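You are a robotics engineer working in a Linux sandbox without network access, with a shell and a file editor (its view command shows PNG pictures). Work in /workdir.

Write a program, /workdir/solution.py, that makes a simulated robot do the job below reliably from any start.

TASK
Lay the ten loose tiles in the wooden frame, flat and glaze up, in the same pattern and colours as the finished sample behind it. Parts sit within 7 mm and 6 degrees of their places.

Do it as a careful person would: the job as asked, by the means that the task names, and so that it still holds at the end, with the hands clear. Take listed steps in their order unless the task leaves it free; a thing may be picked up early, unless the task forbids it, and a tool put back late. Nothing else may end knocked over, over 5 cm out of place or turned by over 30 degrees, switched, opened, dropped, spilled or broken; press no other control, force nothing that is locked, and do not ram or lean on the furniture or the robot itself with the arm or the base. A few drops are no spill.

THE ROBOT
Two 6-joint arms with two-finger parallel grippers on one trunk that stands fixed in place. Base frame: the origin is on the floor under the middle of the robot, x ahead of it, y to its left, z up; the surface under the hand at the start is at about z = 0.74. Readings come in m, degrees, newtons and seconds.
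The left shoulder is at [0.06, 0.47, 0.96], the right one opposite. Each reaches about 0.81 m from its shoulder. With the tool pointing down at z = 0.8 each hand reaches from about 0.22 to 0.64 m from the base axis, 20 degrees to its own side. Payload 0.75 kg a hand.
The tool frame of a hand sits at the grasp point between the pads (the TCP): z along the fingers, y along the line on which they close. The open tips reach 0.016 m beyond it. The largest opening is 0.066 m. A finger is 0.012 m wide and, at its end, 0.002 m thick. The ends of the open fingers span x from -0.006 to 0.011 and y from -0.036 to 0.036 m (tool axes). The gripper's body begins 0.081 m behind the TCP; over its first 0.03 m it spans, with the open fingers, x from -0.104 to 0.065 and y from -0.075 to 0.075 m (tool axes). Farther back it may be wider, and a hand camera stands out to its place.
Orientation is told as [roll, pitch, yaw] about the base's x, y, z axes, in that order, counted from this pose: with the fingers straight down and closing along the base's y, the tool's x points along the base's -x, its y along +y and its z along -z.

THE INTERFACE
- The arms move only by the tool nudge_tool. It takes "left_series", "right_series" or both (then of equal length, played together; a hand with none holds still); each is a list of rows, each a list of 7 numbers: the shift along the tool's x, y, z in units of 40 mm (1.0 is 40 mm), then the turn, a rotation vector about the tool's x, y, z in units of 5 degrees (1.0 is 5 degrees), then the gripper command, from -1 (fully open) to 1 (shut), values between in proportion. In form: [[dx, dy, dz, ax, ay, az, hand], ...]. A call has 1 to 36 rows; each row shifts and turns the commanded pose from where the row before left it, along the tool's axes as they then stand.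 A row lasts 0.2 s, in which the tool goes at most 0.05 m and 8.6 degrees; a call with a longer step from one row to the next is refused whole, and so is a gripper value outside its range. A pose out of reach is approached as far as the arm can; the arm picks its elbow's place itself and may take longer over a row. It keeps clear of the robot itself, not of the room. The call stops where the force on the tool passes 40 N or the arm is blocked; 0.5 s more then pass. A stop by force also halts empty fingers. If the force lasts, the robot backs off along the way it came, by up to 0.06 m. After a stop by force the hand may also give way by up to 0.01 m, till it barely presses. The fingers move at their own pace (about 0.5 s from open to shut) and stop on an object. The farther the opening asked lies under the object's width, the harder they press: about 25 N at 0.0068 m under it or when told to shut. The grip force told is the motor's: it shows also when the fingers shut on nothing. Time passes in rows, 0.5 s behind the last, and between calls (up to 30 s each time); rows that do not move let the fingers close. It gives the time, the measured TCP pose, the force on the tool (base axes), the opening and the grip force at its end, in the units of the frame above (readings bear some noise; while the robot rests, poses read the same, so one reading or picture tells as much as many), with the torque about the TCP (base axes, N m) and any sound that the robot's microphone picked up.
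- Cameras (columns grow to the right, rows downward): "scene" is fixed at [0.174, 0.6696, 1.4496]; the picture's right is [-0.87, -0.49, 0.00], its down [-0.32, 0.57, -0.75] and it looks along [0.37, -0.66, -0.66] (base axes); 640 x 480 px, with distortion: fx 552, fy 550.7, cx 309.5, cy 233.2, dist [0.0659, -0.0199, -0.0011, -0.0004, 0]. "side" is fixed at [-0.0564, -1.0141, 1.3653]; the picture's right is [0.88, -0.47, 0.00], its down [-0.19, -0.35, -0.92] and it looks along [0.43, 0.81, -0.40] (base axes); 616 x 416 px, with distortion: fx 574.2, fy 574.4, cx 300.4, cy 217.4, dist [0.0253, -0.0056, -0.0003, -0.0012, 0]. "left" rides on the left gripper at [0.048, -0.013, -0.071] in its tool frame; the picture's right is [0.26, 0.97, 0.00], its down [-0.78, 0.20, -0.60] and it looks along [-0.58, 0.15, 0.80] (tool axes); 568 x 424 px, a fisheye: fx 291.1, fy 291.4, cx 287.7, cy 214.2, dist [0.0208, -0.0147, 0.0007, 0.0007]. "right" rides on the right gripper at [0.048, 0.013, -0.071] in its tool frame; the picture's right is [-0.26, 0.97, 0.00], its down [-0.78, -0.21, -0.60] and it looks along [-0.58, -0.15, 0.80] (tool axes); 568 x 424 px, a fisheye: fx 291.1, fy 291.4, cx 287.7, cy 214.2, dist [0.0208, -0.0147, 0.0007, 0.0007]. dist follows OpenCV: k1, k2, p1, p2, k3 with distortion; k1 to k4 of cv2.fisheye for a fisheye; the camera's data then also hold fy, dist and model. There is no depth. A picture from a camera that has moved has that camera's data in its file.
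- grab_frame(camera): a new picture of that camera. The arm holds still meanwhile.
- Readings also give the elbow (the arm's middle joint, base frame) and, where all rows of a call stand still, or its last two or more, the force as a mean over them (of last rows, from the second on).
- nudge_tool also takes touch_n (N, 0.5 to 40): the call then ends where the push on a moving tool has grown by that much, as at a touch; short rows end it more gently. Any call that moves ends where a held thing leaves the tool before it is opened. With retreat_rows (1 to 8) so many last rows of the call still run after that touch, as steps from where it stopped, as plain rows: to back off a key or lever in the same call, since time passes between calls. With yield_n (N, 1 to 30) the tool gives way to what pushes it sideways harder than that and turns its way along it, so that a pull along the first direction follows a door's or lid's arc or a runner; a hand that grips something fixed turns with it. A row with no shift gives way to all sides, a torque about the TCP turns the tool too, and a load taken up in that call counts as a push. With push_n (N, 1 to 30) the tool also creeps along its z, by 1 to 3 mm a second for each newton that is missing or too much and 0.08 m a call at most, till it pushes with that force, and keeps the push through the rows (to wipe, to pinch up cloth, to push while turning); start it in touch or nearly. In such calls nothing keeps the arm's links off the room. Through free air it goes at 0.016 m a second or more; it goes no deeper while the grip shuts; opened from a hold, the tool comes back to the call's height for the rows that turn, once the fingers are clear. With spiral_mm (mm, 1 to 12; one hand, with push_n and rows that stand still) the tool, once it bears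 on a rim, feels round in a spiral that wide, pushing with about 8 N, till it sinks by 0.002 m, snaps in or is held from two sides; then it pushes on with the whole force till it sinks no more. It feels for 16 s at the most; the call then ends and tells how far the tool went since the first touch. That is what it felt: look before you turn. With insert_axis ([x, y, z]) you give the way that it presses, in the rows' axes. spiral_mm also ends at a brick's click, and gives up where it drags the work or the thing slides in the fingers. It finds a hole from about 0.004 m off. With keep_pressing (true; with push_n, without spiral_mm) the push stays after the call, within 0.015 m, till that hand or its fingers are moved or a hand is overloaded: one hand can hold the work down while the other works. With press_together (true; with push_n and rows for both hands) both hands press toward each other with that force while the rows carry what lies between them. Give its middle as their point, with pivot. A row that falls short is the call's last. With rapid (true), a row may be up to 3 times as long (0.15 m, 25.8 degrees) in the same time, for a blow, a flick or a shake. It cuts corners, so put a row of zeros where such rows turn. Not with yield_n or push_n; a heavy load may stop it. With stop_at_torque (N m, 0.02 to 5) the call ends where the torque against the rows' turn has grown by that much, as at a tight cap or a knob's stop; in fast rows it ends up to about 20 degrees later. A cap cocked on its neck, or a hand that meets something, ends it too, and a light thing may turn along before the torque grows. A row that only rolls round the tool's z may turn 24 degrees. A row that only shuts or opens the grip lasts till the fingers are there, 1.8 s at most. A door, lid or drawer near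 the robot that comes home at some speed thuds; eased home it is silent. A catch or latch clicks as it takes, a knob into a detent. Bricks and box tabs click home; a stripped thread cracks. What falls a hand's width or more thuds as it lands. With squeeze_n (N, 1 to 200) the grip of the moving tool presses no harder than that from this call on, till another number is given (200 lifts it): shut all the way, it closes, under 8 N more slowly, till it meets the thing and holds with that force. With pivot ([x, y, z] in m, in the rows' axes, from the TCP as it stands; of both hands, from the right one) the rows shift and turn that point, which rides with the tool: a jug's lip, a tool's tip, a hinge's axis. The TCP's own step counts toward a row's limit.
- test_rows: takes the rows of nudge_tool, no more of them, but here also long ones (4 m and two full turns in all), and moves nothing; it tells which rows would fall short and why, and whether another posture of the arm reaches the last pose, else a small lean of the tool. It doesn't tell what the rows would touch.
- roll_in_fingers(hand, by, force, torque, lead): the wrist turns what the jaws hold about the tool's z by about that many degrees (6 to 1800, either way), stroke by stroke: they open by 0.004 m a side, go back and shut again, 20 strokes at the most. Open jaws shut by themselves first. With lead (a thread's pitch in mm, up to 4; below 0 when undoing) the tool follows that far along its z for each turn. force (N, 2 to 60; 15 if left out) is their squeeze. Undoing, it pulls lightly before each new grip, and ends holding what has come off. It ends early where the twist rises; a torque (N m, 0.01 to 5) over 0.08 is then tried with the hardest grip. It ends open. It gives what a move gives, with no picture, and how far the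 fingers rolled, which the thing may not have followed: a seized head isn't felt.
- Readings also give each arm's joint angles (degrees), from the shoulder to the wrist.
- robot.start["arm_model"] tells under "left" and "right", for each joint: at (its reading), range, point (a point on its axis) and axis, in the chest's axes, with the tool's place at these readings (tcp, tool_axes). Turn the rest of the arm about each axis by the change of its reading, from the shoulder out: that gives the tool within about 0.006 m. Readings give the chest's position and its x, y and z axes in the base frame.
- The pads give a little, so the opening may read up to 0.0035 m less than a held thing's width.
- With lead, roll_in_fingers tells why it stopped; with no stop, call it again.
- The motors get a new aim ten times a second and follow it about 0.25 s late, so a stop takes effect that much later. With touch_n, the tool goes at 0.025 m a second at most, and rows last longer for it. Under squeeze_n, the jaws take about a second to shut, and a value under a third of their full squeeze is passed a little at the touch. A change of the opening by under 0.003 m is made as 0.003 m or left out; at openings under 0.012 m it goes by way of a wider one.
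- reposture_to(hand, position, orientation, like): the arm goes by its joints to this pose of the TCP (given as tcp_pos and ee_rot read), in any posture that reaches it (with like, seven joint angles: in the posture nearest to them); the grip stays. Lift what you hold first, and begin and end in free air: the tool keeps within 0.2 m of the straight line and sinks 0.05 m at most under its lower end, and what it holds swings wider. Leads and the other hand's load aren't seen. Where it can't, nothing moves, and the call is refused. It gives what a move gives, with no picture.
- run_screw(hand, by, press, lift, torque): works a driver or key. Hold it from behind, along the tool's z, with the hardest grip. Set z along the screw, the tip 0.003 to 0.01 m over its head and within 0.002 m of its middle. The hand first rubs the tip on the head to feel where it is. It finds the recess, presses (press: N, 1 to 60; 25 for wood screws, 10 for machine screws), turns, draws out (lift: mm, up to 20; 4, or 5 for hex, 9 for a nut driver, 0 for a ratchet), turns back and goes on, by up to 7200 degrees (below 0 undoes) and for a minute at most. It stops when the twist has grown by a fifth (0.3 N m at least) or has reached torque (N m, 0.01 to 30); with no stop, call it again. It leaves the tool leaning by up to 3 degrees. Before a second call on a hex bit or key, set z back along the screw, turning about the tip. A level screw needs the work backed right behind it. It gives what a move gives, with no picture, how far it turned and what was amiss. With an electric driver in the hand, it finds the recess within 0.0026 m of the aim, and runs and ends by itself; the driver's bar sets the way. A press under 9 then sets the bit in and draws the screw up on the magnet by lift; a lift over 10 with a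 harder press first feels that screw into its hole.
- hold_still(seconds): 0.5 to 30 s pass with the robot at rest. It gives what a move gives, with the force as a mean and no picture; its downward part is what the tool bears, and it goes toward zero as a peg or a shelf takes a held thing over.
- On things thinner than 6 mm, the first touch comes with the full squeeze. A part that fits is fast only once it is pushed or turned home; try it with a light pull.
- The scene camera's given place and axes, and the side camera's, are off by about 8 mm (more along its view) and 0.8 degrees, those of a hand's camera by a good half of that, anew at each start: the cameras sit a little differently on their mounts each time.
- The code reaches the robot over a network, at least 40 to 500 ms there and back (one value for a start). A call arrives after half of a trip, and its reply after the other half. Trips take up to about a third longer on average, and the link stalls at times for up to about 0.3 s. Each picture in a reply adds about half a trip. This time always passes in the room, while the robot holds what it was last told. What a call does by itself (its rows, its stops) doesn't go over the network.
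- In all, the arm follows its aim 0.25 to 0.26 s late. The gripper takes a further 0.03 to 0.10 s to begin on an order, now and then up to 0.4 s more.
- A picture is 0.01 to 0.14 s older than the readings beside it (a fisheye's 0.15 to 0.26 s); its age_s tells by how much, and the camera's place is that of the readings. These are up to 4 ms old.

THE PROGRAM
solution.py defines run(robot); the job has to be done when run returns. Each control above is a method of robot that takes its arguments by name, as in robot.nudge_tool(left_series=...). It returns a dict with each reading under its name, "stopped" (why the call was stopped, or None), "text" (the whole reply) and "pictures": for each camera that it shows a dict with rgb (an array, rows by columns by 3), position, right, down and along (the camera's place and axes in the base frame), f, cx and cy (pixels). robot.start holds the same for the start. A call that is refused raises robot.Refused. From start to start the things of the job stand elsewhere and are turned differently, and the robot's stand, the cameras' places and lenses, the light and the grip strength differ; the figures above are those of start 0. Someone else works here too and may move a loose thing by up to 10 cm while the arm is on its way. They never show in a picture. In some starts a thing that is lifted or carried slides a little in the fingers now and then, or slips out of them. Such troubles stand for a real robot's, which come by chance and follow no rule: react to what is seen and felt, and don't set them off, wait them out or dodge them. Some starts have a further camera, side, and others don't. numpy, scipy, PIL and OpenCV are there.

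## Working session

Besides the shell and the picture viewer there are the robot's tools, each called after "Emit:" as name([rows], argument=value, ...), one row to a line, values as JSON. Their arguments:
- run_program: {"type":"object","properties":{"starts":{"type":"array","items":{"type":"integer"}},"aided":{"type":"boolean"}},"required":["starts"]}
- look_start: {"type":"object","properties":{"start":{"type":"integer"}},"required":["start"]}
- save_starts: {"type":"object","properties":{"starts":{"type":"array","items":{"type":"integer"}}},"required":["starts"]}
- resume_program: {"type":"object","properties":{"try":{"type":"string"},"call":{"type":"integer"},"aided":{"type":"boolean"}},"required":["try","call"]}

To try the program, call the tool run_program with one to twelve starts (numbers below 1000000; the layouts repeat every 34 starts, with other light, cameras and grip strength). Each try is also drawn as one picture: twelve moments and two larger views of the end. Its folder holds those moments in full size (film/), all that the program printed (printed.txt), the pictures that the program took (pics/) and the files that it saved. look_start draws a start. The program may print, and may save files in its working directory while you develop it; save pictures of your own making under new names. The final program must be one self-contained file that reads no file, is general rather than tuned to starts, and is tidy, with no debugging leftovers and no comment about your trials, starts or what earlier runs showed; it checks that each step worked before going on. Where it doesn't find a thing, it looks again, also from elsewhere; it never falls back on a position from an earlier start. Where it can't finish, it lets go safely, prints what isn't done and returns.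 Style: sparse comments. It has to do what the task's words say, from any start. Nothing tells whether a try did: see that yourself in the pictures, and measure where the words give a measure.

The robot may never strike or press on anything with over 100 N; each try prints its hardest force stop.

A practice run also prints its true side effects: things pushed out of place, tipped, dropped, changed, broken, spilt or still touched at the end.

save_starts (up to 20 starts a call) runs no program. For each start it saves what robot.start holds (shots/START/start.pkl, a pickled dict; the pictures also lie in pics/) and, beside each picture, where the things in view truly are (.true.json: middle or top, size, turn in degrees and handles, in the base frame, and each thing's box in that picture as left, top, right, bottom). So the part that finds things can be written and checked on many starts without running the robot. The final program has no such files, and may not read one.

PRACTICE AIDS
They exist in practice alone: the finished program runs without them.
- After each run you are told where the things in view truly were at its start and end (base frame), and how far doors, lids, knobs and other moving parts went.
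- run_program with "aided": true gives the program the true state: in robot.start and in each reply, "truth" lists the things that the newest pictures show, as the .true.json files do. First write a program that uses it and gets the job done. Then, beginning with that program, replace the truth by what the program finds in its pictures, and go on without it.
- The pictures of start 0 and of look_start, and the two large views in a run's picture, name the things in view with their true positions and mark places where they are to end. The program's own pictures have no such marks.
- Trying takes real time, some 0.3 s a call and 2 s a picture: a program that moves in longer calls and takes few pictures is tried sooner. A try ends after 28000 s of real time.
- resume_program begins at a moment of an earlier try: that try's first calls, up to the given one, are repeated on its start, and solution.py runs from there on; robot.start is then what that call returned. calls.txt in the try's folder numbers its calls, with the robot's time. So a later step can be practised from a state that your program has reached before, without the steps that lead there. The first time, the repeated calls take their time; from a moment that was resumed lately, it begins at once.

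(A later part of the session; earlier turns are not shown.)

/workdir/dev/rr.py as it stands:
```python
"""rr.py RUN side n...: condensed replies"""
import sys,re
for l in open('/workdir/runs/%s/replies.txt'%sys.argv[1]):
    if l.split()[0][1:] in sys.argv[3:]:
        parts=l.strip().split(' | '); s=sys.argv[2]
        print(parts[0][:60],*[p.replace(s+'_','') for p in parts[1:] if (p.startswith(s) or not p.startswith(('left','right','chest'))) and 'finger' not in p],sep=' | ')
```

View /workdir/view/a.png

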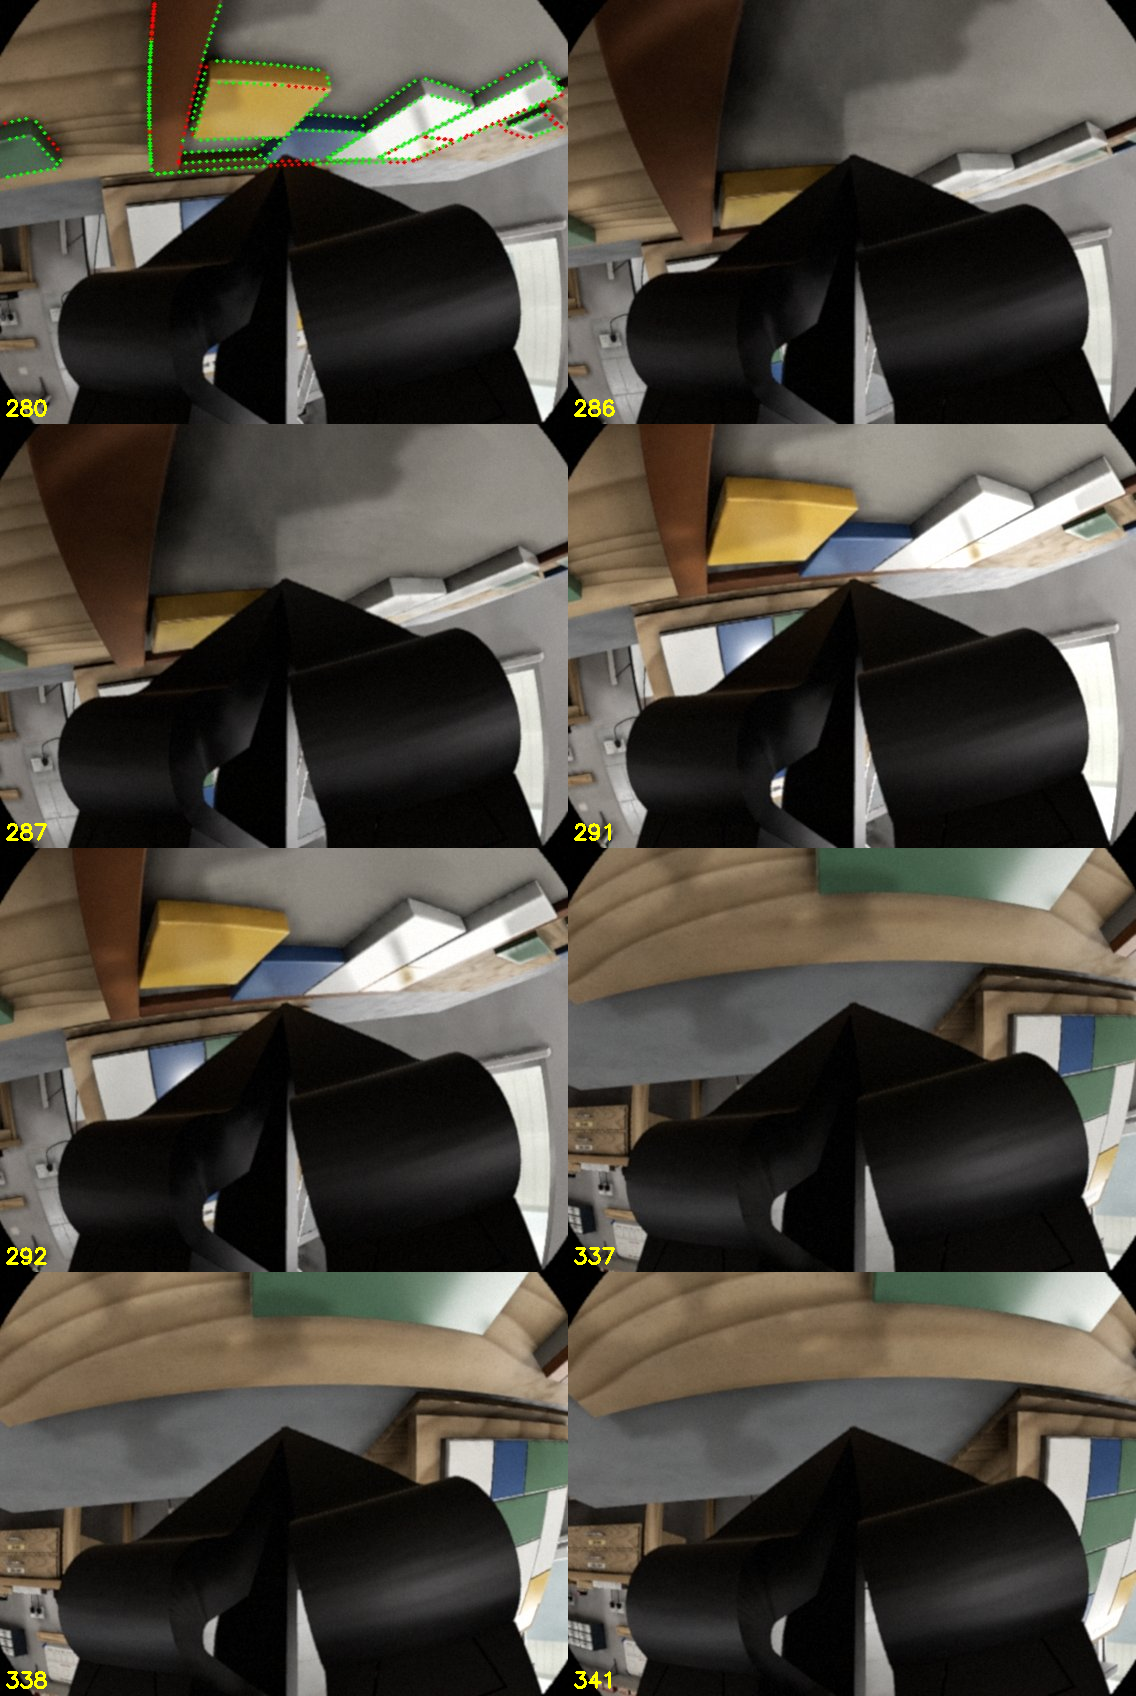

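```bash
cd /workdir/dev; cat p6_plan.py
```

```text
Grasp = collections.namedtuple("Grasp", "cost arm tile point axes opening")
Push = collections.namedtuple("Push", "cost arm tile contact normal way end axes standoff")
Landing = collections.namedtuple("Landing", "cost place R lined")

ROOM = 0.0019
PACK = 0.0024
ABREAST = 0.04
STEEPEST = 47 * DEG
SLACK = 0.003
MARGINS = (0.003, 0.0015, 0.0)


@functools.cache
def shoves(cells):
    """Straight pushes with one point, in a tile's axes: contacts, normals, ways, and the tile's pose after each mm."""
    half = Tile(np.zeros(3), 0, "white", cells).half
    rays = []
    for k, slant in itertools.product(range(4), np.arange(-20, 21, 10) * DEG):
        normal, along = heading(k * np.pi / 2), heading((k + 1) * np.pi / 2)
        n = int((np.abs(along) @ half - 0.0065) / 0.003)
        rays += [(along * 0.003 * i - normal * half, normal, heading(k * np.pi / 2 + slant)) for i in range(-n, n + 1)]
    contacts, normals, ways = map(np.array, zip(*rays))
    gyration = 0.5 * half @ half
    shift, spin, poses = np.zeros_like(ways), np.zeros(len(ways)), []
    for _ in range(23):
        lever, normal = (np.einsum("nij,nj->ni", about_z(spin), v) for v in (contacts, normals))
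        inertia = gyration + (lever ** 2).sum(1)
        step = (gyration * ways + lever * (lever * ways).sum(1)[:, None]) / inertia[:, None]
        shift, spin = shift + 0.001 * step, spin + 0.001 * np.cross(lever, ways)[:, 2] / inertia
        poses.append(np.c_[shift, spin, (step * normal).sum(1) > np.cos(30 * DEG) * np.linalg.norm(step, axis=1)])
    poses = np.stack(poses, 1)
    return contacts, normals, ways, poses[..., :3], poses[..., 3], np.logical_and.accumulate(poses[..., 4] > 0, axis=1)


def nose(R, depth, normal):
    """Where the shut fingers meet a tile's side, level from TIP, with TIP that deep under the tile's top."""
    points = hand_points(0) @ R.T
    low = points[points[:, 2] < max(depth - 0.0005, 0.001)]
    return low[low @ normal > (low @ normal).max() - 0.0007].mean(0) * LEVEL


def far_grip(tile):
    """How far behind its middle a tile may be gripped."""
    return 0.034 if tile.cells == 2 else 0.011


def push_cost(short):
    return np.minimum(short / 0.003, 1 + short / 0.02)


class Planner:
    """Chooses grasps, places to let go and pushes, within the arms' reach and clear of other things."""

    def __init__(self, world, arms, slots):
        self.world, self.arms, self.slots, self.arm = world, arms, slots, None
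        self.rng = np.random.default_rng(0)
        self.assign()

    def shortfall(self, arm, slot):
        """How far short of its slot this arm would have to let a tile go."""
        frame, shorts = self.world.frame, np.arange(0, 0.3, 0.002)
        best = shorts[-1]
        for azimuth in frame.yaw + slot.yaw + np.arange(0, 6, slot.cells * np.pi / 2):
            tips = frame.place(slot.middle - np.outer(shorts, [1, 0, 0])) - heading(azimuth) * far_grip(slot)
            best = shorts[arm.spare(tips, leaning(azimuth, STEEPEST)) > SLACK].min(initial=best)
        return best

    def assign(self):
        """Give each slot a tile, and order the slots so that the arm nearest the hardest one packs away from itself."""
        tiles, frame = self.world.tiles, self.world.frame
        nearest = [np.argmin([np.linalg.norm(arm.shoulder - tile.p) for arm in self.arms]) for tile in tiles]
        short = np.array([[self.shortfall(arm, slot) for arm in self.arms] for slot in self.slots])
        other = np.array([[100 * (slot.cells != tile.cells) + 10 * (slot.colour != tile.colour)
                           + 0.05 * np.linalg.norm(frame.place(slot.middle) - tile.p) ** 2 for tile in tiles] for slot in self.slots])
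        for i, j in zip(*linear_sum_assignment(short[:, nearest] + other)):
            self.slots[i].tile = tiles[j]
        waiting, self.slots = [self.slots[i] for i in np.argsort(-short.min(1), kind="stable")], []
        self.packing = np.array([[1, 0, 0], [0, -1 if waiting[0].middle[1] > 0 else 1, 0]])
        while waiting:
            self.slots.append(next(slot for slot in waiting
                                   if not any(slot.borders(other, way) for other in waiting for way in self.packing)))
            waiting.remove(self.slots[-1])

    def rooms(self, slot, place):
        """Places round this one for a slot's tile, and how far it stays from each nearby wall there."""
        frame, steps = self.world.frame, np.arange(-0.008, 0.0081, 0.0005)
        places = place + np.c_[grid(steps, steps), np.zeros(len(steps) ** 2)] @ frame.R.T
        rims = places[:, None] + slot.tile.rim @ about_z(frame.yaw + slot.yaw).T - UP * 0.003
        walls = self.world.walls(slot.tile, FLOOR_Z)
        return places, gaps(rims, [box for box, gap in zip(walls, gaps(rims[len(rims) // 2], walls)) if gap.min() < 0.014]).min(-1)

    def berth(self, slot):
        """The place to lower a slot's tile into that best keeps off its neighbours, and the room left there."""
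        middle = self.world.frame.place(slot.middle)
        places, room = self.rooms(slot, middle)
        best = ((np.exp(-room / 0.00055) + 0.3 * np.exp(-room / 0.002)).sum(0) + 1200 * ((places - middle) ** 2).sum(1)).argmin()
        return places[best], room[:, best].min(initial=0.01)

    def home(self, slot):
        """A slot's middle, packed toward the tiles laid before so as to leave room for those to come."""
        ways = [way for way in self.packing if any(slot.borders(other, -way) for other in self.slots)]
        return self.world.frame.place(slot.middle + sum(way * min(self.play(slot, way) - 0.001, PACK) for way in ways))

    def snug(self, arm, slot, landing, hold):
        """The landing after sliding the lowered tile toward its home, as far as room and reach allow."""
        frame, home = self.world.frame, self.home(slot)
        if not landing.lined or np.linalg.norm(home - landing.place) > ABREAST:
            return landing
        places, room = self.rooms(slot, landing.place)
        short = np.abs((places - home) @ frame.R).sum(1) + 0.3 * np.linalg.norm(places - landing.place, axis=1)
        short += 3 * np.maximum(0.0004 - room, 0).sum(0) + (arm.spare(places - landing.R @ hold[0] + UP * 0.005, landing.R) < 0.001)
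        return landing._replace(place=places[short.argmin()])

    def lack(self, arm, tile, places, yaws):
        """How much reach and finger room this arm lacks to grasp a tile that lies flat at these poses."""
        boxes, best = self.world.walls(tile, BOARD_Z), np.full(len(places), np.inf)
        for way in np.arange(0, 6, tile.period):
            spins = about_z(yaws + way)
            tips, R = places - spins[:, :, 0] * far_grip(tile), spins @ leaning(0, STEEPEST)
            lack = np.maximum(SLACK + 0.005 - arm.spare(tips, R), 0)
            near = lack < 0.02
            room = clearance(tips[near, None] + hand_points(0.061, 0.005) @ R[near].transpose(0, 2, 1), boxes)
            lack[near] += 3 * np.maximum(0.004 - room, 0)
            best = np.minimum(best, lack + 0.03 * ~near)
        return best

    def spots(self, slot):
        """Where a slot's tile may be let go, with the cost of finishing from there: in its slot, short of it, or for the other arm."""
        world, frame, tile = self.world, self.world.frame, slot.tile
        (berth, room), shorts = self.berth(slot), np.arange(0, 0.16, 0.002)
        line, yaw = berth - np.outer(shorts, frame.R[:, 0]), frame.yaw + slot.yaw
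        free = clearance(line[:, None] + tile.rim @ about_z(yaw).T, world.walls(tile, FLOOR_Z)) > min(room, 0.0015) - 0.0012
        free = np.logical_and.accumulate(free | (shorts == 0))
        places, yaws, costs, lined = line[free], np.full(free.sum(), yaw), push_cost(shorts[free]), free.sum()
        aside = grid(np.arange(-0.09, 0.07, 0.02), np.arange(-0.33, 0.34, 0.02))
        aside = frame.place(np.c_[aside, np.zeros(len(aside))])
        aside[:, 2] = world.level(aside) + THICK / 2
        for yaw, level in itertools.product(frame.yaw + np.arange(0, tile.period, np.pi / 2), (BOARD_Z, FLOOR_Z)):
            rims = aside[:, None] + tile.rim @ about_z(yaw).T
            free = (world.level(rims) == level).all(1) & (clearance(rims, world.walls(tile, level)) > 0.004)
            free &= gaps(rims - UP * 0.02, world.walls(tile, level)[1:]).min(axis=(0, 2)) > 0.012
            places, yaws, costs = np.r_[places, aside[free]], np.r_[yaws, [yaw] * free.sum()], np.r_[costs, [12] * free.sum()]
        for arm in self.arms:
            onward = 2.6 + push_cost(self.shortfall(arm, slot)) + np.linalg.norm(places - berth, axis=1)
            better = np.flatnonzero(onward < costs)
            if len(better):
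                better = better[self.lack(arm, tile, places[better], yaws[better]) == 0]
                costs[better] = onward[better]
        return places, yaws, costs, lined

    def landing(self, arm, tile, hold, spots, now, slack):
        """The best of the spots that the arm reaches with the tile held so, turning little from the tool axes now."""
        places, yaws, costs, lined = spots
        options = []
        for way in np.arange(0, 6, tile.period):
            R = about_z(yaws + way) @ hold[1].T
            spare = arm.spare(places - R @ hold[0] + UP * 0.005, R)
            swing = np.arccos(np.clip(((R * now).sum((1, 2)) - 1) / 2, -1, 1))
            cost = costs + 0.1 * swing + 0.5 * np.clip(1 - spare / 0.025, 0, 1) + np.where(spare < slack, np.inf, 0)
            options.append(Landing(cost.min(), places[cost.argmin()], R[cost.argmin()], cost.argmin() < lined))
        return min(options, key=lambda option: option.cost)

    def grasps(self, tile, margin):
        boxes = self.world.boxes(tile)
        backs = np.array([0, 0.4, 0.7, 1] if tile.cells == 2 else [0, 0.5, 1]) * far_grip(tile)
        backs = backs if tile.flat else np.r_[backs, -backs[1:], 1.3 * backs[-1]]
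        for arm, way, lean, back in itertools.product(self.arms, np.arange(0, 6, tile.period), np.linspace(23 * DEG, STEEPEST, 5), backs):
            point, axes = UP * max(0.003 - margin, 0) * 0.7 - heading(way) * back, leaning(way, lean)
            tip, R = tile.place(point), tile.R @ axes
            spare = arm.spare(tip, R)
            if spare < SLACK:
                continue
            rooms = clearance(tip + np.array([hand_points(o) for o in (WIDTH, 0.057, 0.061, OPEN)]) @ R.T, boxes)
            room, opening = max((min(room, rooms[0], (o - WIDTH) / 2, 0.004), o) for room, o in zip(rooms[1:], (0.057, 0.061, OPEN)))
            if room >= margin:
                cost = (0.2 * ((lean - 32 * DEG) / (15 * DEG)) ** 2 + 0.3 * (back / far_grip(tile)) ** 2 + 300 * (0.004 - room)
                        + 0.3 * max(1 - spare / 0.025, 0) + 10 * (OPEN - opening))
                yield Grasp(cost, arm, tile, point, axes, opening)

    def transfer(self, slot, margin):
        """The grasp from which the tile gets into its slot most easily."""
        tile, spots, options = slot.tile, self.spots(slot), []
        for grasp in self.grasps(tile, margin):
            hold = -grasp.point @ grasp.axes, grasp.axes.T
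            landing = self.landing(grasp.arm, tile, hold, spots, tile.R @ grasp.axes, SLACK)
            options.append((grasp._replace(cost=grasp.cost + landing.cost + self.jitter(slot)), landing, hold))
        for grasp, landing, hold in sorted(options, key=lambda option: option[0].cost):
            if (grasp.cost < np.inf and grasp.arm.postures(tile.place(grasp.point), tile.R @ grasp.axes)
                    and grasp.arm.postures(landing.place - landing.R @ hold[0] + UP * 0.005, landing.R)):
                return grasp
        return None

    def jitter(self, slot):
        """Varies the choice once a slot has taken many tries."""
        return 0.1 * max(slot.tries - 4, 0) * self.rng.random()

    def stance(self, tile, contact, normal, way, length, margin):
        """The best way for shut fingers to make this push, given in the tile's axes, or None."""
        boxes, options = self.world.boxes(tile), []
        depth = 0.0026 + 0.7 * margin
        touch = tile.place(contact + UP * THICK / 2) - UP * depth
        normal, direction = heading(bearing(tile.R @ normal)), heading(bearing(tile.R @ way))
        for arm, swing, lean in itertools.product(self.arms, np.arange(-75, 76, 25) * DEG, np.array([5, 15, 26, 37, 47, 54]) * DEG):
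            R = leaning(bearing(touch - arm.shoulder) + swing, lean)
            if arm.spare(touch + direction * length, R) < SLACK - 0.012:
                continue
            shallow, ahead, deep = (nose(R, depth + d, normal) for d in (-0.0015, 0, 0.0015))
            track = touch - ahead + np.outer([-0.007, -0.004, -0.002, length / 2, length], direction)
            spare = arm.spare(track, R).min()
            if spare < SLACK:
                continue
            rooms = clearance(track[:, None] + hand_points(0) @ R.T, boxes)
            room, standoff = max((min(rooms[i:].min(), standoff, 0.004), standoff) for i, standoff in enumerate((0.007, 0.004, 0.002)))
            if room >= margin:
                cost = (80 * np.linalg.norm(deep - shallow) + 300 * (0.004 - room) + 0.4 * max(1 - spare / 0.04, 0) + 0.4 * (lean > STEEPEST)
                        + (0.2 * np.linalg.norm(turn_of(R @ arm.pose()[1].T)) if arm is self.arm else 0.5 + 0.1 * abs(swing)))
                end = self.world.frame.local(touch + direction * length)
                options.append(Push(cost, arm, tile, tile.local(touch), normal @ tile.R, direction @ tile.R, end, R, standoff))
        return next((push for push in sorted(options, key=lambda push: push.cost) if push.arm.postures(touch, push.axes)), None)

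    def shove(self, tile, error, margin, care=1.0):
        """The push that most lessens error(places, yaws) without running the tile into anything; less care lets it rub along."""
        contacts, normals, ways, shifts, spins, sticks = shoves(tile.cells)
        now = error(tile.p[None], np.array([tile.yaw]))[0]
        steps = np.array([1, 2, 3, 4, 5, 7, 9, 11, 13, 16, 19, 22])
        places, yaws = tile.place(shifts[:, steps]), tile.yaw + spins[:, steps]
        walls, outline = self.world.walls(tile, tile.p[2] - THICK / 2), tile.rim[::5] - UP * 0.02
        walls = [box for box, gap in zip(walls, gaps(tile.place(tile.rim), walls)) if gap.min() < 0.04]
        room = clearance(places.reshape(-1, 1, 3) + outline @ about_z(yaws.ravel()).transpose(0, 2, 1), walls).reshape(yaws.shape)
        squeeze = np.maximum.accumulate(np.maximum(min(clearance(tile.place(outline), walls), 0) - room, 0), axis=1)
        cost = error(places.reshape(-1, 3), yaws.ravel()).reshape(yaws.shape) + 2 * care * squeeze + 0.00002 * steps
        cost = np.where(sticks[:, steps] & (squeeze < 0.0025), cost, np.inf) + 0.01 * (1 - (ways * normals).sum(1))[:, None]
        refused = []
        for i, j in zip(*np.unravel_index(np.argsort(cost, axis=None), cost.shape)):
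            if cost[i, j] > now - care * min(0.25 * now, 0.004) or len(refused) > 30:
                return None
            length = 0.001 * (steps[j] + 1)
            if not any(np.linalg.norm(contacts[i] - contact) < 0.007 and length > 0.6 * other for contact, other in refused):
                push = self.stance(tile, contacts[i], normals[i], ways[i], length, margin)
                if push:
                    return push
                refused.append((contacts[i], length))
        return None

    def play(self, slot, way):
        """How far a slot's tile can go that way before its row is packed against the rail."""
        beyond = [self.play(other, way) + PITCH - WIDTH for other in self.slots if slot.borders(other, way)]
        return min(beyond, default=FRAME_IN - (CELLS * PITCH - PITCH + WIDTH) / 2)

    def widen(self, slot, berth, margin):
        """A push that moves a laid neighbour out of a slot that is too tight."""
        frame, options = self.world.frame, []
        middle = frame.local(berth)
        for axis in (0, 1):
            faces, found = [FRAME_IN - sign * middle[axis] for sign in (1, -1)], []
            for sign, other in itertools.product((1, -1), self.slots):
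                way = sign * np.eye(3)[axis]
                if other.done and slot.borders(other, way):
                    rim = frame.local(other.tile.place(other.tile.rim))
                    face = ((rim - middle) @ way)[np.abs(rim - middle)[:, 1 - axis] < slot.half[1 - axis] + 0.002].min(initial=1)
                    gain = (other.middle - middle) @ way - other.half[axis] + min(self.play(other, way), 0.004) - face
                    faces.append(face)
                    found += [(gain, other.tile, way)] * (slot.widened.count(other.tile) < 2)
            lack = ROOM + slot.half[axis] - min(faces)
            options += [(min(gain, 2 * lack + 0.002), tile, way) for gain, tile, way in found if lack > 0]
        for gain, tile, way in sorted(options, key=lambda option: -option[0]):
            if gain < 0.0012:
                break
            normal = np.round(way @ frame.R.T @ tile.R)
            across = np.cross(UP, normal)
            within = np.abs(np.cross(UP, way)) @ slot.half
            for edge in (0.011, 0.018, 0.025):
                aside = np.clip(0, *(tile.local(berth) @ across + np.array([edge - within, within - edge])))
                push = self.stance(tile, across * aside - normal * tile.half, normal, normal, gain + 0.0005, margin)
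                if push:
                    slot.widened.append(tile)
                    return push
        return None

    def downhill(self, tile, goal, extra, margin):
        """A push on the raised side of a propped tile, on to the goal and that much farther, as far as there is room."""
        normals = [heading(k * np.pi / 2) for k in range(4)]
        normals.sort(key=lambda normal: tile.R[2] @ (normal * tile.half) - 0.5 * np.clip(tile.local(goal) @ normal, -0.01, 0.01))
        for normal in normals[:2]:
            way, front = heading(bearing(tile.R @ normal)), tile.rim[tile.rim @ normal > (tile.rim @ normal).max() - 1e-6]
            runs = np.linspace(0, np.clip((goal - tile.p) @ way, 0, 0.02) + extra, 20)
            room = clearance(tile.place(front) - UP * 0.02 + runs[:, None, None] * way, self.world.walls(tile, self.world.level(tile.p)))
            length = runs[np.logical_and.accumulate(room > min(room[0], 0) - 0.004)][-1]
            push = self.stance(tile, -normal * tile.half, normal, normal, length, margin)
            if push:
                return push
        return None

    def progress(self, slot, margin):
        """The grasp or push that brings a slot's tile nearer to its place, or None."""
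        frame, tile = self.world.frame, slot.tile
        (berth, room), (off, turned) = self.berth(slot), self.world.misfit(slot)
        goal, care = self.home(slot) if off < ABREAST else berth, 1.0 if margin else 0.3

        def error(places, yaws):
            spin = np.abs(wrap(yaws - frame.yaw - slot.yaw, tile.period))
            return np.abs((places - goal) @ frame.R[:, :2]).sum(1) + 0.8 * care * spin * np.linalg.norm(tile.half)

        if room < ROOM and off > 0.02 and len(slot.widened) < 5 and (push := self.widen(slot, berth, margin)):
            return push
        if not tile.flat and off < 0.018 and turned < 15 * DEG and slot.tries % 5:
            if push := self.downhill(tile, berth, 0.003 + turned * tile.half[0], margin):
                return push
        grasp = self.transfer(slot, margin)
        if tile.flat and tile.carrier is frame:
            cost = push_cost(error(tile.p[None], np.array([tile.yaw]))[0])
            if (grasp is None or cost < 2 + grasp.cost - self.jitter(slot)) and (push := self.shove(tile, error, margin, care)):
                return push
        return grasp

    def dislodge(self, slot, margin):
        """A push that makes a tile easier to grasp, or None; near its slot only one that makes it easy."""
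        def lack(places, yaws):
            least = np.min([self.lack(arm, tile, places, yaws) for arm in self.arms], axis=0)
            return least if self.world.misfit(slot)[0] > ABREAST else 0.02 * (least > 0)

        tile = slot.tile
        return self.shove(tile, lack, margin) if tile.flat else self.downhill(tile, tile.p, 0.015, margin)

    def next_move(self, slot):
        """The move with the most room for the fingers; None if there is none, or no easy one for a tile that is nearly in place."""
        if self.world.seated(slot, *LOOSE):
            return self.progress(slot, MARGINS[0])
        options = list(itertools.product((self.progress, self.dislodge), MARGINS))
        if slot.tries % 6 == 0:
            options.sort(key=lambda option: -option[1])
        return next(filter(None, (move(slot, margin) for move, margin in options)), None)
```

```bash
cd /workdir/dev; cat lib.py mkpose.py; cat p1_base.py | head -90
```

```text
import pickle,json,time,os,sys
for f in('p1_base.py','p2_vision.py','p3_arm.py','p4_find.py','p5_world.py','p6_plan.py','p7_job.py'):
    if os.path.exists('/workdir/dev/'+f): exec(compile(open('/workdir/dev/'+f).read(),f,'exec'))
from dbg import overlay
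np.set_printoptions(precision=2,suppress=True,linewidth=200)
COLS=['green','blue','white','white','green','white','green','yellow','blue','yellow']
def load(s): return pickle.load(open('/workdir/shots/%d/start.pkl'%s,'rb'))
def true_world(s):
    best=None
    for c in('scene','side','left','right'):
        f='/workdir/shots/%d/pics/000_%s.true.json'%(s,c)
        if not os.path.exists(f): continue
        T=json.load(open(f))['things']; t=[x for x in T if x['name'] in('oblong tile','square tile')]; fr=[x for x in T if x['name']=='wooden frame']
        if len(t)==10 and fr: return [Tile(x['centre'],x['yaw']*DEG,c,1+(x['size'][0]>0.07)) for x,c in zip(t,COLS)],Frame(fr[0]['centre'],0)
    return None
def restore(path):
    from dbg import undump
    return undump(path,globals(),None)
def restore_old(path):
    d=pickle.load(open(path,'rb')); s=int(path.split('_start')[1].split('/')[0])
    st=load(s if os.path.exists('/workdir/shots/%d'%s) else 0)
    class Rb: start=st
    job=Job(Rb); fr=Frame(d['frame']['p'],0); fr.R=d['frame']['R']; w=job.world=World(Frame(d['board']['p']-[0.01,0,0],bearing(d['board']['R'][:,0]))); w.frame=fr
    for t in d['tiles']:
        T=Tile(t['p'],0,t['colour'],t['cells']); T.R,T.flat,T.found=t['R'],t['flat'],t['found']; T.carrier=fr if T.flat and w.level(T.p)==FLOOR_Z else None; w.tiles.append(T)
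    for a in job.arms:
        a.error,a.q=d['arms'][a.name]['error'],d['arms'][a.name]['q']; a.command=a.q; a.aim=a.forward(a.q)[:2]
        if a.name==d['arm']: job.arm=a
    pl=job.plan=Planner.__new__(Planner); pl.world,pl.arms,pl.arm,pl.rng,pl.slots=w,job.arms,job.arm,np.random.default_rng(0),[]
    for x in d['slots']:
        S=Slot(x['cells'],x['colour']); S.tile,S.done,S.tries,S.widened=w.tiles[x['tile']],x['done'],x['tries'],x['widened']; pl.slots.append(S)
    return job,pl.slots[d['slot']]
"""true camera poses from logged pictures: mkpose.py run... -> pose_RUN.pkl"""
from lib import *
import glob
def truebodies(T,fr):
    B=[Frame(fr['centre'],wrap(fr['yaw']*DEG,np.pi/2))]
    X=[x for x in T or [] if x['name'] in('oblong tile','square tile')]
    return B,X
for run in sys.argv[1:]:
    out=[]
    for f in sorted(glob.glob('/workdir/runs/%s/l[0-9]*.pkl'%run)):
        n=int(os.path.basename(f)[1:-4]); pf='/workdir/runs/%s/p%03d.pkl'%(run,n)
        if not os.path.exists(pf): continue
        j=restore(f)[0]; pic,T,fr=pickle.load(open(pf,'rb'))
        if not fr or j.held or not j.world: continue
        a=j.arm; B,X=truebodies(T,fr); F,W=B[0],j.world.frame
        for x in X:
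            if x['tilt']>1 or x['centre'][2]>0.7705: continue
            c=1+(x['size'][0]>0.07); near=min([t for t in j.world.tiles if t.cells==c] or [None],key=lambda t:np.linalg.norm(F.place(W.local(t.p))-x['centre']) if t else 0)
            B.append(Tile(x['centre'],x['yaw']*DEG,near.colour if near else 'white',c))
        v=View(pic); a.sight(v); v.p=F.place(W.local(v.p)); v.R=F.R@W.R.T@v.R
        p0,R0=v.p,v.R
        e=align(v,B,B,{v:full_root(0.012,3*DEG)},((70,400),(16,30),(4,1)))
        if not e: continue
        free={v:full_root(0.01,3*DEG)}; free.update({b:flat_root(0.0004,0.3*DEG) for b in B[1:]})
        e=align(v,B,B,free,((4,1),(3,1)))
        if e and e.fit.mean()>0.5:
            L=free[v]@e.narrow[v]
            out.append(dict(n=n,arm=a.name,q=a.q,lag=a.q-a.command,p=v.p,R=v.R,L=L,fit=e.fit.mean(),d=np.r_[v.p-p0,turn_of(v.R@R0.T)]))
    pickle.dump((out,{a.name:a for a in j.arms} and {a.name:(a.mount,a.error) for a in j.arms}),open('pose_%s.pkl'%run,'wb'))
    print(run,len(out))
    for o in out:
        if abs(o['q'][4])<8*DEG and o['arm']=='right' and run.endswith('93'): print(o['n'],o['q']/DEG,'fit %.2f'%o['fit'],o['d'][:3]*1e3,o['d'][3:]/DEG)
import collections
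import functools
import itertools

import cv2
import numpy as np
from scipy.optimize import linear_sum_assignment
from scipy.spatial.transform import Rotation

DEG = np.pi / 180
UP, LEVEL = np.array([0.0, 0.0, 1.0]), np.array([1.0, 1.0, 0.0])
CORNERS = np.array(list(itertools.product((-1, 1), repeat=3)))

# The kit, in metres.
TABLE_Z, BOARD_Z, FLOOR_Z, RAIL_Z = 0.740, 0.752, 0.764, 0.771
BOARD_HALF = np.array([0.16, 0.44, 0.006])
FRAME_OUT, FRAME_IN = 0.122, 0.1049
TILES, CELLS, PITCH, WIDTH, THICK = 10, 4, 0.052, 0.050, 0.010
COLOURS = ("white", "yellow", "green", "blue")
PAINT = {  # top face, side face
    "wood": [(190, 163, 122), (130, 105, 75)],
    "rail": [(135, 78, 45), (80, 45, 25)],
    "floor": [(145, 143, 138), (100, 98, 95)],
    "white": [(232, 232, 229), (182, 180, 176)],
    "yellow": [(215, 172, 55), (170, 128, 42)],
    "green": [(88, 135, 98), (52, 80, 57)],
    "blue": [(48, 80, 140), (33, 46, 82)],
}
GLAZES = np.array([[0.16, 0.68], [-0.22, 0.04], [-0.30, -0.48]])  # chroma of the colours after white
WOOD = np.array([0.115, 0.22])
SAMPLE_SLOPE, SAMPLE_Z = 60 * DEG, 0.862
# A tile is laid within TIGHT, left alone within LOOSE, and has to be within LIMIT.
TIGHT, LOOSE, LIMIT = (0.0048, 3 * DEG), (0.006, 4.8 * DEG), (0.007, 6 * DEG)

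# The hand, in its tool frame. TIP lies between the fingers' lowest corners when the tool leans.
TIP = np.array([0.0098, 0.0, 0.0157])
TOOL_DOWN = np.diag([-1.0, 1.0, -1.0])
OPEN, RELEASE = 0.066, 0.058
CARRY_Z = 0.803


class Upset(Exception):
    """A step did not go as planned; the job looks again and plans anew."""


class Stuck(Exception):
    """The job cannot be finished."""


def turn(v):
    return cv2.Rodrigues(np.asarray(v, float))[0]


def turn_of(R):
    return Rotation.from_matrix(R).as_rotvec()


def about_z(a):
    return Rotation.from_rotvec(np.multiply.outer(a, UP)).as_matrix() if np.ndim(a) else turn([0, 0, a])


def heading(a):
    return np.array([np.cos(a), np.sin(a), 0.0])


def bearing(v):
    return np.arctan2(v[1], v[0])


def wrap(a, period=2 * np.pi):
    return (a + period / 2) % period - period / 2


def leaning(azimuth, lean):
    """Tool axes with the fingers leaning out toward azimuth and closing on a level line."""
    return about_z(azimuth) @ turn([0, -lean, 0]) @ TOOL_DOWN


def flat_root(shift, spin):
    """Root of the pose covariance of a thing that lies flat."""
    return np.eye(6)[:, [0, 1, 5]] * [shift, shift, spin]


def full_root(shift, spin):
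    return np.diag([shift] * 3 + [spin] * 3)


@functools.cache
def hand_points(opening, pitch=0.0015):
    """Points on the fingers and on the gripper's body, in tool axes from TIP."""
```

```bash
cd /workdir/dev; sed -i "s/if abs(o\['q'\]\[4\])<8\*DEG and o\['arm'\]=='right' and run.endswith('93'): print/if np.linalg.norm(o['d'][3:])>1.2*DEG: print/" mkpose.py; time python3 mkpose.py 025_start127; python3 rr.py 025_start127 right 279 285 286 287 290 291 292 | cut -c1-400
```

```text
025_start127 119
56 [14.73 59.59 45.7   2.34 40.52 -0.58] fit 0.90 [-2.65 -2.65  1.53] [ 0.74 -0.49  0.9 ]
209 [ 43.9   45.58  79.11 -14.09   3.89  15.61] fit 0.61 [ 3.43 -3.38 -0.79] [-0.44 -1.19 -1.96]
215 [44.55 50.01 77.59 -7.69  1.51  9.41] fit 0.62 [-13.37  10.28  -0.9 ] [2.1  1.6  2.84]
240 [ 40.84  55.61  65.77 -16.72   7.99  16.88] fit 0.60 [ 4.19 -4.37 -0.52] [-0.99 -0.62 -1.43]
241 [ 40.84  55.61  65.77 -16.72   7.99  16.88] fit 0.60 [ 3.9  -4.08 -0.45] [-0.87 -0.53 -1.44]
258 [ 32.06  27.98 115.18  91.28 -40.31 -50.81] fit 0.54 [-5.32 15.3  22.96] [-0.99  1.15 -1.95]
259 [ 32.06  27.98 115.18  91.28 -40.31 -50.81] fit 0.54 [-5.29 15.43 22.72] [-0.97  1.12 -2.05]
280 [ 38.62  46.56  76.93 -16.08   4.62  18.32] fit 0.58 [ 2.1  -0.66 -0.83] [ 0.06 -0.97 -1.29]
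286 [ 38.71  51.18  75.11 -12.79   2.71  14.61] fit 0.61 [-6.69  7.48 -0.74] [2.17 0.97 2.65]
287 [ 38.71  51.18  75.11 -12.79   2.71  14.61] fit 0.60 [-6.82  7.34 -0.83] [2.09 0.95 2.69]
291 [ 37.39  50.07  71.71 -13.98   3.01  15.92] fit 0.59 [-7.14  8.4  -0.8 ] [1.84 1.06 2.7 ]
292 [ 37.39  50.07  71.71 -13.98   3.01  15.92] fit 0.60 [-7.16  8.26 -0.63] [1.84 0.99 2.76]
294 [ 42.93  52.32  65.89 -51.7   25.68  72.71] fit 0.58 [-15.36   5.65  -6.  ] [1.29 5.04 3.66]
295 [ 42.93  52.32  65.89 -51.7   25.68  72.71] fit 0.60 [-13.12   4.9   -5.24] [1.16 4.16 3.13]
297 [ 42.99  50.72  66.61 -52.39  25.99  73.22] fit 0.59 [ 9.93 -2.23  3.49] [-0.52 -3.24 -1.73]
298 [ 42.99  50.72  66.61 -52.39  25.99  73.22] fit 0.59 [ 9.82 -2.19  3.56] [-0.53 -3.28 -1.71]
300 [ 38.09  48.62  73.18 -13.78   7.22  15.92] fit 0.59 [-4.33  2.83 -1.57] [0.39 0.88 1.53]
306 [ 37.49  52.94  71.59 -14.02   4.48  14.69] fit 0.57 [ 0.48  0.1  -0.94] [0.8  0.53 1.18]
312 [35.94 52.1  65.88 -9.41 10.7   9.6 ] fit 0.56 [0.71 1.44 0.44] [0.89 0.28 1.35]
317 [ 35.89  56.18  64.65 -15.39   8.29  15.11] fit 0.56 [ 3.53 -4.5  -0.95] [-0.87 -0.33 -1.17]
318 [ 35.89  56.18  64.65 -15.39   8.29  15.11] fit 0.56 [ 3.08 -4.28 -1.17] [-0.9  -0.36 -1.2 ]
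335 [18.08 54.16 56.96 -3.11 27.4   2.18] fit 0.76 [-13.53   3.45   1.29] [1.43 0.05 2.04]
337 [18.09 54.2  56.86 -3.41 27.48  2.47] fit 0.75 [ -9.04 -12.92  -1.89] [-3.51 -0.35 -4.61]
338 [18.09 54.2  56.86 -3.41 27.48  2.47] fit 0.77 [ -8.19 -13.55  -1.83] [-3.63 -0.13 -4.44]
345 [28.7  55.92 54.42 -9.   27.82  8.89] fit 0.62 [-0.42 -9.03 -6.73] [-1.81 -1.47 -3.19]
346 [28.7  55.92 54.42 -9.   27.82  8.89] fit 0.64 [-0.18 -8.58 -7.24] [-2.22 -1.87 -3.65]
351 [28.57 59.69 53.36 -9.02 25.39  8.99] fit 0.65 [-0.49 -8.45 -7.77] [-1.92 -1.58 -3.31]
352 [28.57 59.69 53.36 -9.02 25.39  8.99] fit 0.65 [-0.51 -8.48 -7.7 ] [-1.92 -1.59 -3.33]
357 [27.07 52.93 60.43 -8.53 24.63  8.38] fit 0.64 [-1.8  -8.01 -7.18] [-2.23 -1.52 -3.49]
368 [36.54 40.79 57.28 -8.63 72.58 39.39] fit 0.76 [ 10.17  -5.61 -10.95] [-3.42 -2.66 -1.35]
369 [36.54 40.79 57.28 -8.63 72.58 39.39] fit 0.77 [ 10.42  -5.45 -10.85] [-3.42 -2.68 -1.36]
378 [18.23 59.77 54.5  -2.1  24.04  2.4 ] fit 0.76 [-0.66  2.05 -0.57] [-0.25 -1.33 -0.32]
384 [18.87 48.91 66.49 -1.8  24.48  2.01] fit 0.73 [-1.01  4.72  1.73] [-1.12 -0.28 -0.67]
391 [17.97 54.57 65.42 -1.5  18.39  1.41] fit 0.62 [-0.16  6.38 -0.92] [-0.92 -1.64 -0.56]
402 [18.85 55.41 64.28 -1.7  19.21  2.71] fit 0.64 [-0.82  3.31 -1.04] [-0.39 -1.09 -0.53]
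451 [ 39.01  44.45  81.02 -15.1    2.42  15.6 ] fit 0.64 [ 2.32 -2.9   0.94] [-0.31 -0.33 -2.15]
455 [ 40.14  45.91  78.15 -11.09   4.17  11.71] fit 0.61 [-0.35  1.5   1.9 ] [0.99 0.62 1.34]
460 [ 39.38  50.2   77.07 -15.03   2.1   14.67] fit 0.64 [-2.56  0.48 -1.37] [0.67 0.28 1.23]
467 [   3.63   54.99   59.9    51.5    73.5  -106.49] fit 0.71 [20.77 -3.09  0.68] [-0.08  0.07 -2.43]
546 [ 38.99  46.27  77.69 -15.08   4.59  13.91] fit 0.59 [ 4.38 -5.23  0.58] [-0.99 -0.74  1.27]
550 [ 39.35  50.21  76.63 -14.93   2.34  15.37] fit 0.61 [-2.89  3.83  0.37] [1.12 0.79 1.53]
551 [ 39.35  50.21  76.63 -14.93   2.34  15.37] fit 0.61 [-2.81  3.93  0.36] [1.21 0.72 1.52]
554 [ 38.42  46.88  77.29 -13.9    2.37  14.69] fit 0.60 [-2.77  4.26  0.27] [1.04 0.5  1.38]
568 [  15.5    35.8    91.51   43.39   48.12 -105.62] fit 0.71 [ 1.15 14.18  8.09] [ 8.14 -5.2   1.06]
570 [  15.48   35.73   91.52   43.08   48.18 -105.42] fit 0.71 [-8.69 -5.65  0.89] [-0.77 -0.55 -1.35]
#279 nudge_tool {'right_series': 20} clock: 405.9 | tcp_pos: [0.5834, -0.0575, 0.8349] | ee_rot: [1.7, -52.1, 34.8] | ft_force: [1.9, 2.2, -4.2] | torque: [0.06, -0.07, 0.0] | joint angles: [38.6, 46.6, 0.0, 76.9, -16.1, 4.6, 18.3] | elbow: [0.2619, -0.3081, 1.1228] | right joints allow a turn about the tool's z of: [170.0, -200.0]
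#285 nudge_tool {'right_series': 2} clock: 412.1 | tcp_pos: [0.5827, -0.0537, 0.7987] | ee_rot: [1.7, -51.1, 35.7] | ft_force: [-0.2, -1.0, 1.4] | torque: [0.14, -0.1, -0.02] | joint angles: [38.7, 51.2, 0.0, 75.1, -12.8, 2.7, 14.6] | elbow: [0.2721, -0.301, 1.1019] | right joints allow a turn about the tool's z of: [180.0, -210.0]
#286 grab_frame {'camera': 'right'}
#287 grab_frame {'camera': 'right'}
#290 nudge_tool {'right_series': 6} clock: 418.3 | tcp_pos: [0.6078, -0.0546, 0.8353] | ee_rot: [2.2, -55.3, 33.8] | ft_force: [5.6, 6.3, -4.3] | torque: [0.15, -0.12, 0.0] | joint angles: [37.4, 50.1, 0.0, 71.7, -14.0, 3.0, 15.9] | elbow: [0.2729, -0.3069, 1.1069] | right joints allow a turn about the tool's z of: [180.0, -210.0]
#291 grab_frame {'camera': 'right'}
#292 grab_frame {'camera': 'right'}
real	0m29.699s
user	0m42.883s
sys	0m0.735s
```

```bash
cd /workdir/dev; cat fitv.py
```

```text
from lib import *
from scipy.optimize import least_squares
class Rb: start=load(0)
arms={a.name:a for a in Job(Rb).arms}
rv=lambda v: Rotation.from_rotvec(v).as_matrix()
def fk(a,q):
    n=len(q); R=np.tile(np.eye(3),(n,1,1)); t=np.zeros((n,3)); A=[];P=[]
    for i in range(6):
        A.append(R@a.axes[i]); P.append(R@a.pivots[i]+t)
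        Q=rv(np.outer(q[:,i]-a.zero[i],a.axes[i]))
        t=t+np.einsum('nij,nj->ni',R,a.pivots[i]-Q@a.pivots[i]); R=R@Q
    return R@a.home[0]+t,R@a.home[1],np.stack(A,1),np.stack(P,1)
def jac(a,q,w):
    p,R,ax,pv=fk(a,q); return p,R,np.concatenate([np.cross(ax,p[:,None]-pv),w*ax],2).transpose(0,2,1)
def dls(a,q,s,damp,iters,w=0.2,R0=None):
    p0,R1=fk(a,q)[:2]; p0=p0+s; R0=R1 if R0 is None else R0
    for _ in range(iters):
        p,R,J=jac(a,q,w); m=np.c_[p0-p,w*Rotation.from_matrix(R0@R.transpose(0,2,1)).as_rotvec()]
        Jt=J.transpose(0,2,1); q=q+np.linalg.solve(Jt@J+damp**2*np.eye(6),Jt@m[...,None])[...,0]
    return q
def exact(a,q,s):
    p0,R,ax,pv=fk(a,q); w=pv[:,4]+s; q0=q; q=q.copy()
    for _ in range(4):
        _,_,ax,pv=fk(a,q); J=np.cross(ax[:,:3],pv[:,4:5]-pv[:,:3]).transpose(0,2,1); Jt=J.transpose(0,2,1)
        q[:,:3]+=np.linalg.solve(Jt@J+1e-7*np.eye(3),Jt@(w-pv[:,4])[...,None])[...,0]
    q[:,3:]=0
    _,Q,ax,_=fk(a,q); b=np.stack([ax[:,3],ax[:,4],np.cross(ax[:,3],ax[:,4])],2); M=b.transpose(0,2,1)@R@Q.transpose(0,2,1)@b; C=[]
    for sg in(1,-1):
        C.append(np.c_[q[:,:3],np.arctan2(sg*M[:,1,0],-sg*M[:,2,0]),sg*np.arccos(np.clip(M[:,0,0],-1,1)),np.arctan2(sg*M[:,0,1],sg*M[:,0,2])])
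    return np.where((np.abs(wrap(C[0][:,3]-q0[:,3]))<np.pi/2)[:,None],C[0],C[1])
def grav(a,q):
    p,R,ax,pv=fk(a,q); c=p-0.09*R[:,:,2]
    return np.einsum('nij,nij->ni',ax,np.cross(c[:,None]-pv,[0,0,-1.0]))
def data(runs,name):
    D=[]
    for run in runs:
        X,M=pickle.load(open('pose_%s.pkl'%run,'rb')); D+=[d for d in X if d['arm']==name]
    return D,M[name]
def fit(runs,name,model,extra=0,show=False,sing=True,label=''):
    D,(mount,x0)=data(runs,name); a=arms[name]
    if not sing: D=[d for d in D if abs(d['q'][4])>10*DEG]
    q=np.array([d['q'] for d in D]); P=np.array([d['p'] for d in D]); RR=np.array([d['R'] for d in D]); lag=np.array([d['lag'] for d in D])
    W=np.array([np.linalg.inv(np.linalg.cholesky(d['L']@d['L'].T+full_root(0.0007,0.2*DEG)**2)) for d in D])
    def raw(x):
        p,R=model(a,q,lag,x); p=p+R@(mount[0]+x[6:9]); R=R@turn(x[9:12])@mount[1]
        return np.c_[P-p,Rotation.from_matrix(RR@R.transpose(0,2,1)).as_rotvec()]
    sc=np.r_[2*Arm.DOUBT[:15],np.ones(extra)]
    def res(x): return np.r_[(W@raw(x)[...,None]).ravel(),x/sc]
    x0=np.r_[x0[:15],np.zeros(extra)]; x0[12:15]=0
    r=least_squares(res,x0,loss='soft_l1',x_scale=sc,max_nfev=30); E=raw(r.x); k=np.abs(q[:,4])<10*DEG
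    nm=np.linalg.norm(E[:,:3],axis=1)*1e3; nr=np.linalg.norm(E[:,3:],axis=1)/DEG
    print(label,runs[0],name[0],len(D),'cost %.0f'%r.cost,'mm',np.percentile(nm[~k],[50,90]),'deg',np.percentile(nr[~k],[50,90]),*(['sing',k.sum(),np.percentile(nm[k],[50,90]),np.percentile(nr[k],[50,90])] if k.any() else []),'o',r.x[:6]/DEG,'s',r.x[12:15]*1e3,r.x[15:],flush=True)
    if show:
        for d,e in zip(D,E):
            if show(d): print('   ',d['n'],d['q']/DEG,e[:3]*1e3,e[3:]/DEG)
    return r.x
def A(a,q,lag,x): p,R=fk(a,q+x[:6])[:2]; return p+x[12:15],R
def B(a,q,lag,x): return fk(a,exact(a,q,x[12:15])+x[:6])[:2]
def Bg(a,q,lag,x):
    m=exact(a,q,x[12:15]); return fk(a,m+x[:6]+grav(a,m)*x[15:21]*0.1)[:2]
def Ag(a,q,lag,x): p,R=fk(a,q+x[:6]+grav(a,q)*x[15:21]*0.1)[:2]; return p+x[12:15],R
def Br(a,q,lag,x):
    Z=about_z(-a.side*q[:,0]); return fk(a,exact(a,q,Z@x[12:15])+x[:6])[:2]
def Bt(a,q,lag,x):
    R=fk(a,q)[1]; return fk(a,exact(a,q,x[12:15]+R@x[15:18]*0.02)+x[:6])[:2]
def Bb(a,q,lag,x):
    p,R=fk(a,exact(a,q,x[12:15])+x[:6])[:2]; return p+x[15:18]*0.02,R
def Bl(a,q,lag,x): return fk(a,exact(a,q,x[12:15])+x[:6]+np.clip(lag,-3*DEG,3*DEG)*x[15:21])[:2]
def Bw(a,q,lag,x):
    m=exact(a,q,x[12:15]); return fk(a,m+x[:6]+(np.sin(m)*x[15:21]+np.cos(m)*x[21:27])*0.05)[:2]
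if __name__=='__main__':
    runs=['024_start93']
    for n,m,e in(('A',A,0),('Ag',Ag,6),('B',B,0),('Bg',Bg,6),('Br',Br,0),('Bt',Bt,3),('Bb',Bb,3),('Bl',Bl,6),('Bw',Bw,12)):
        fit(['024_start59','022_start59'],'right',m,e,sing=False,label=n)
```

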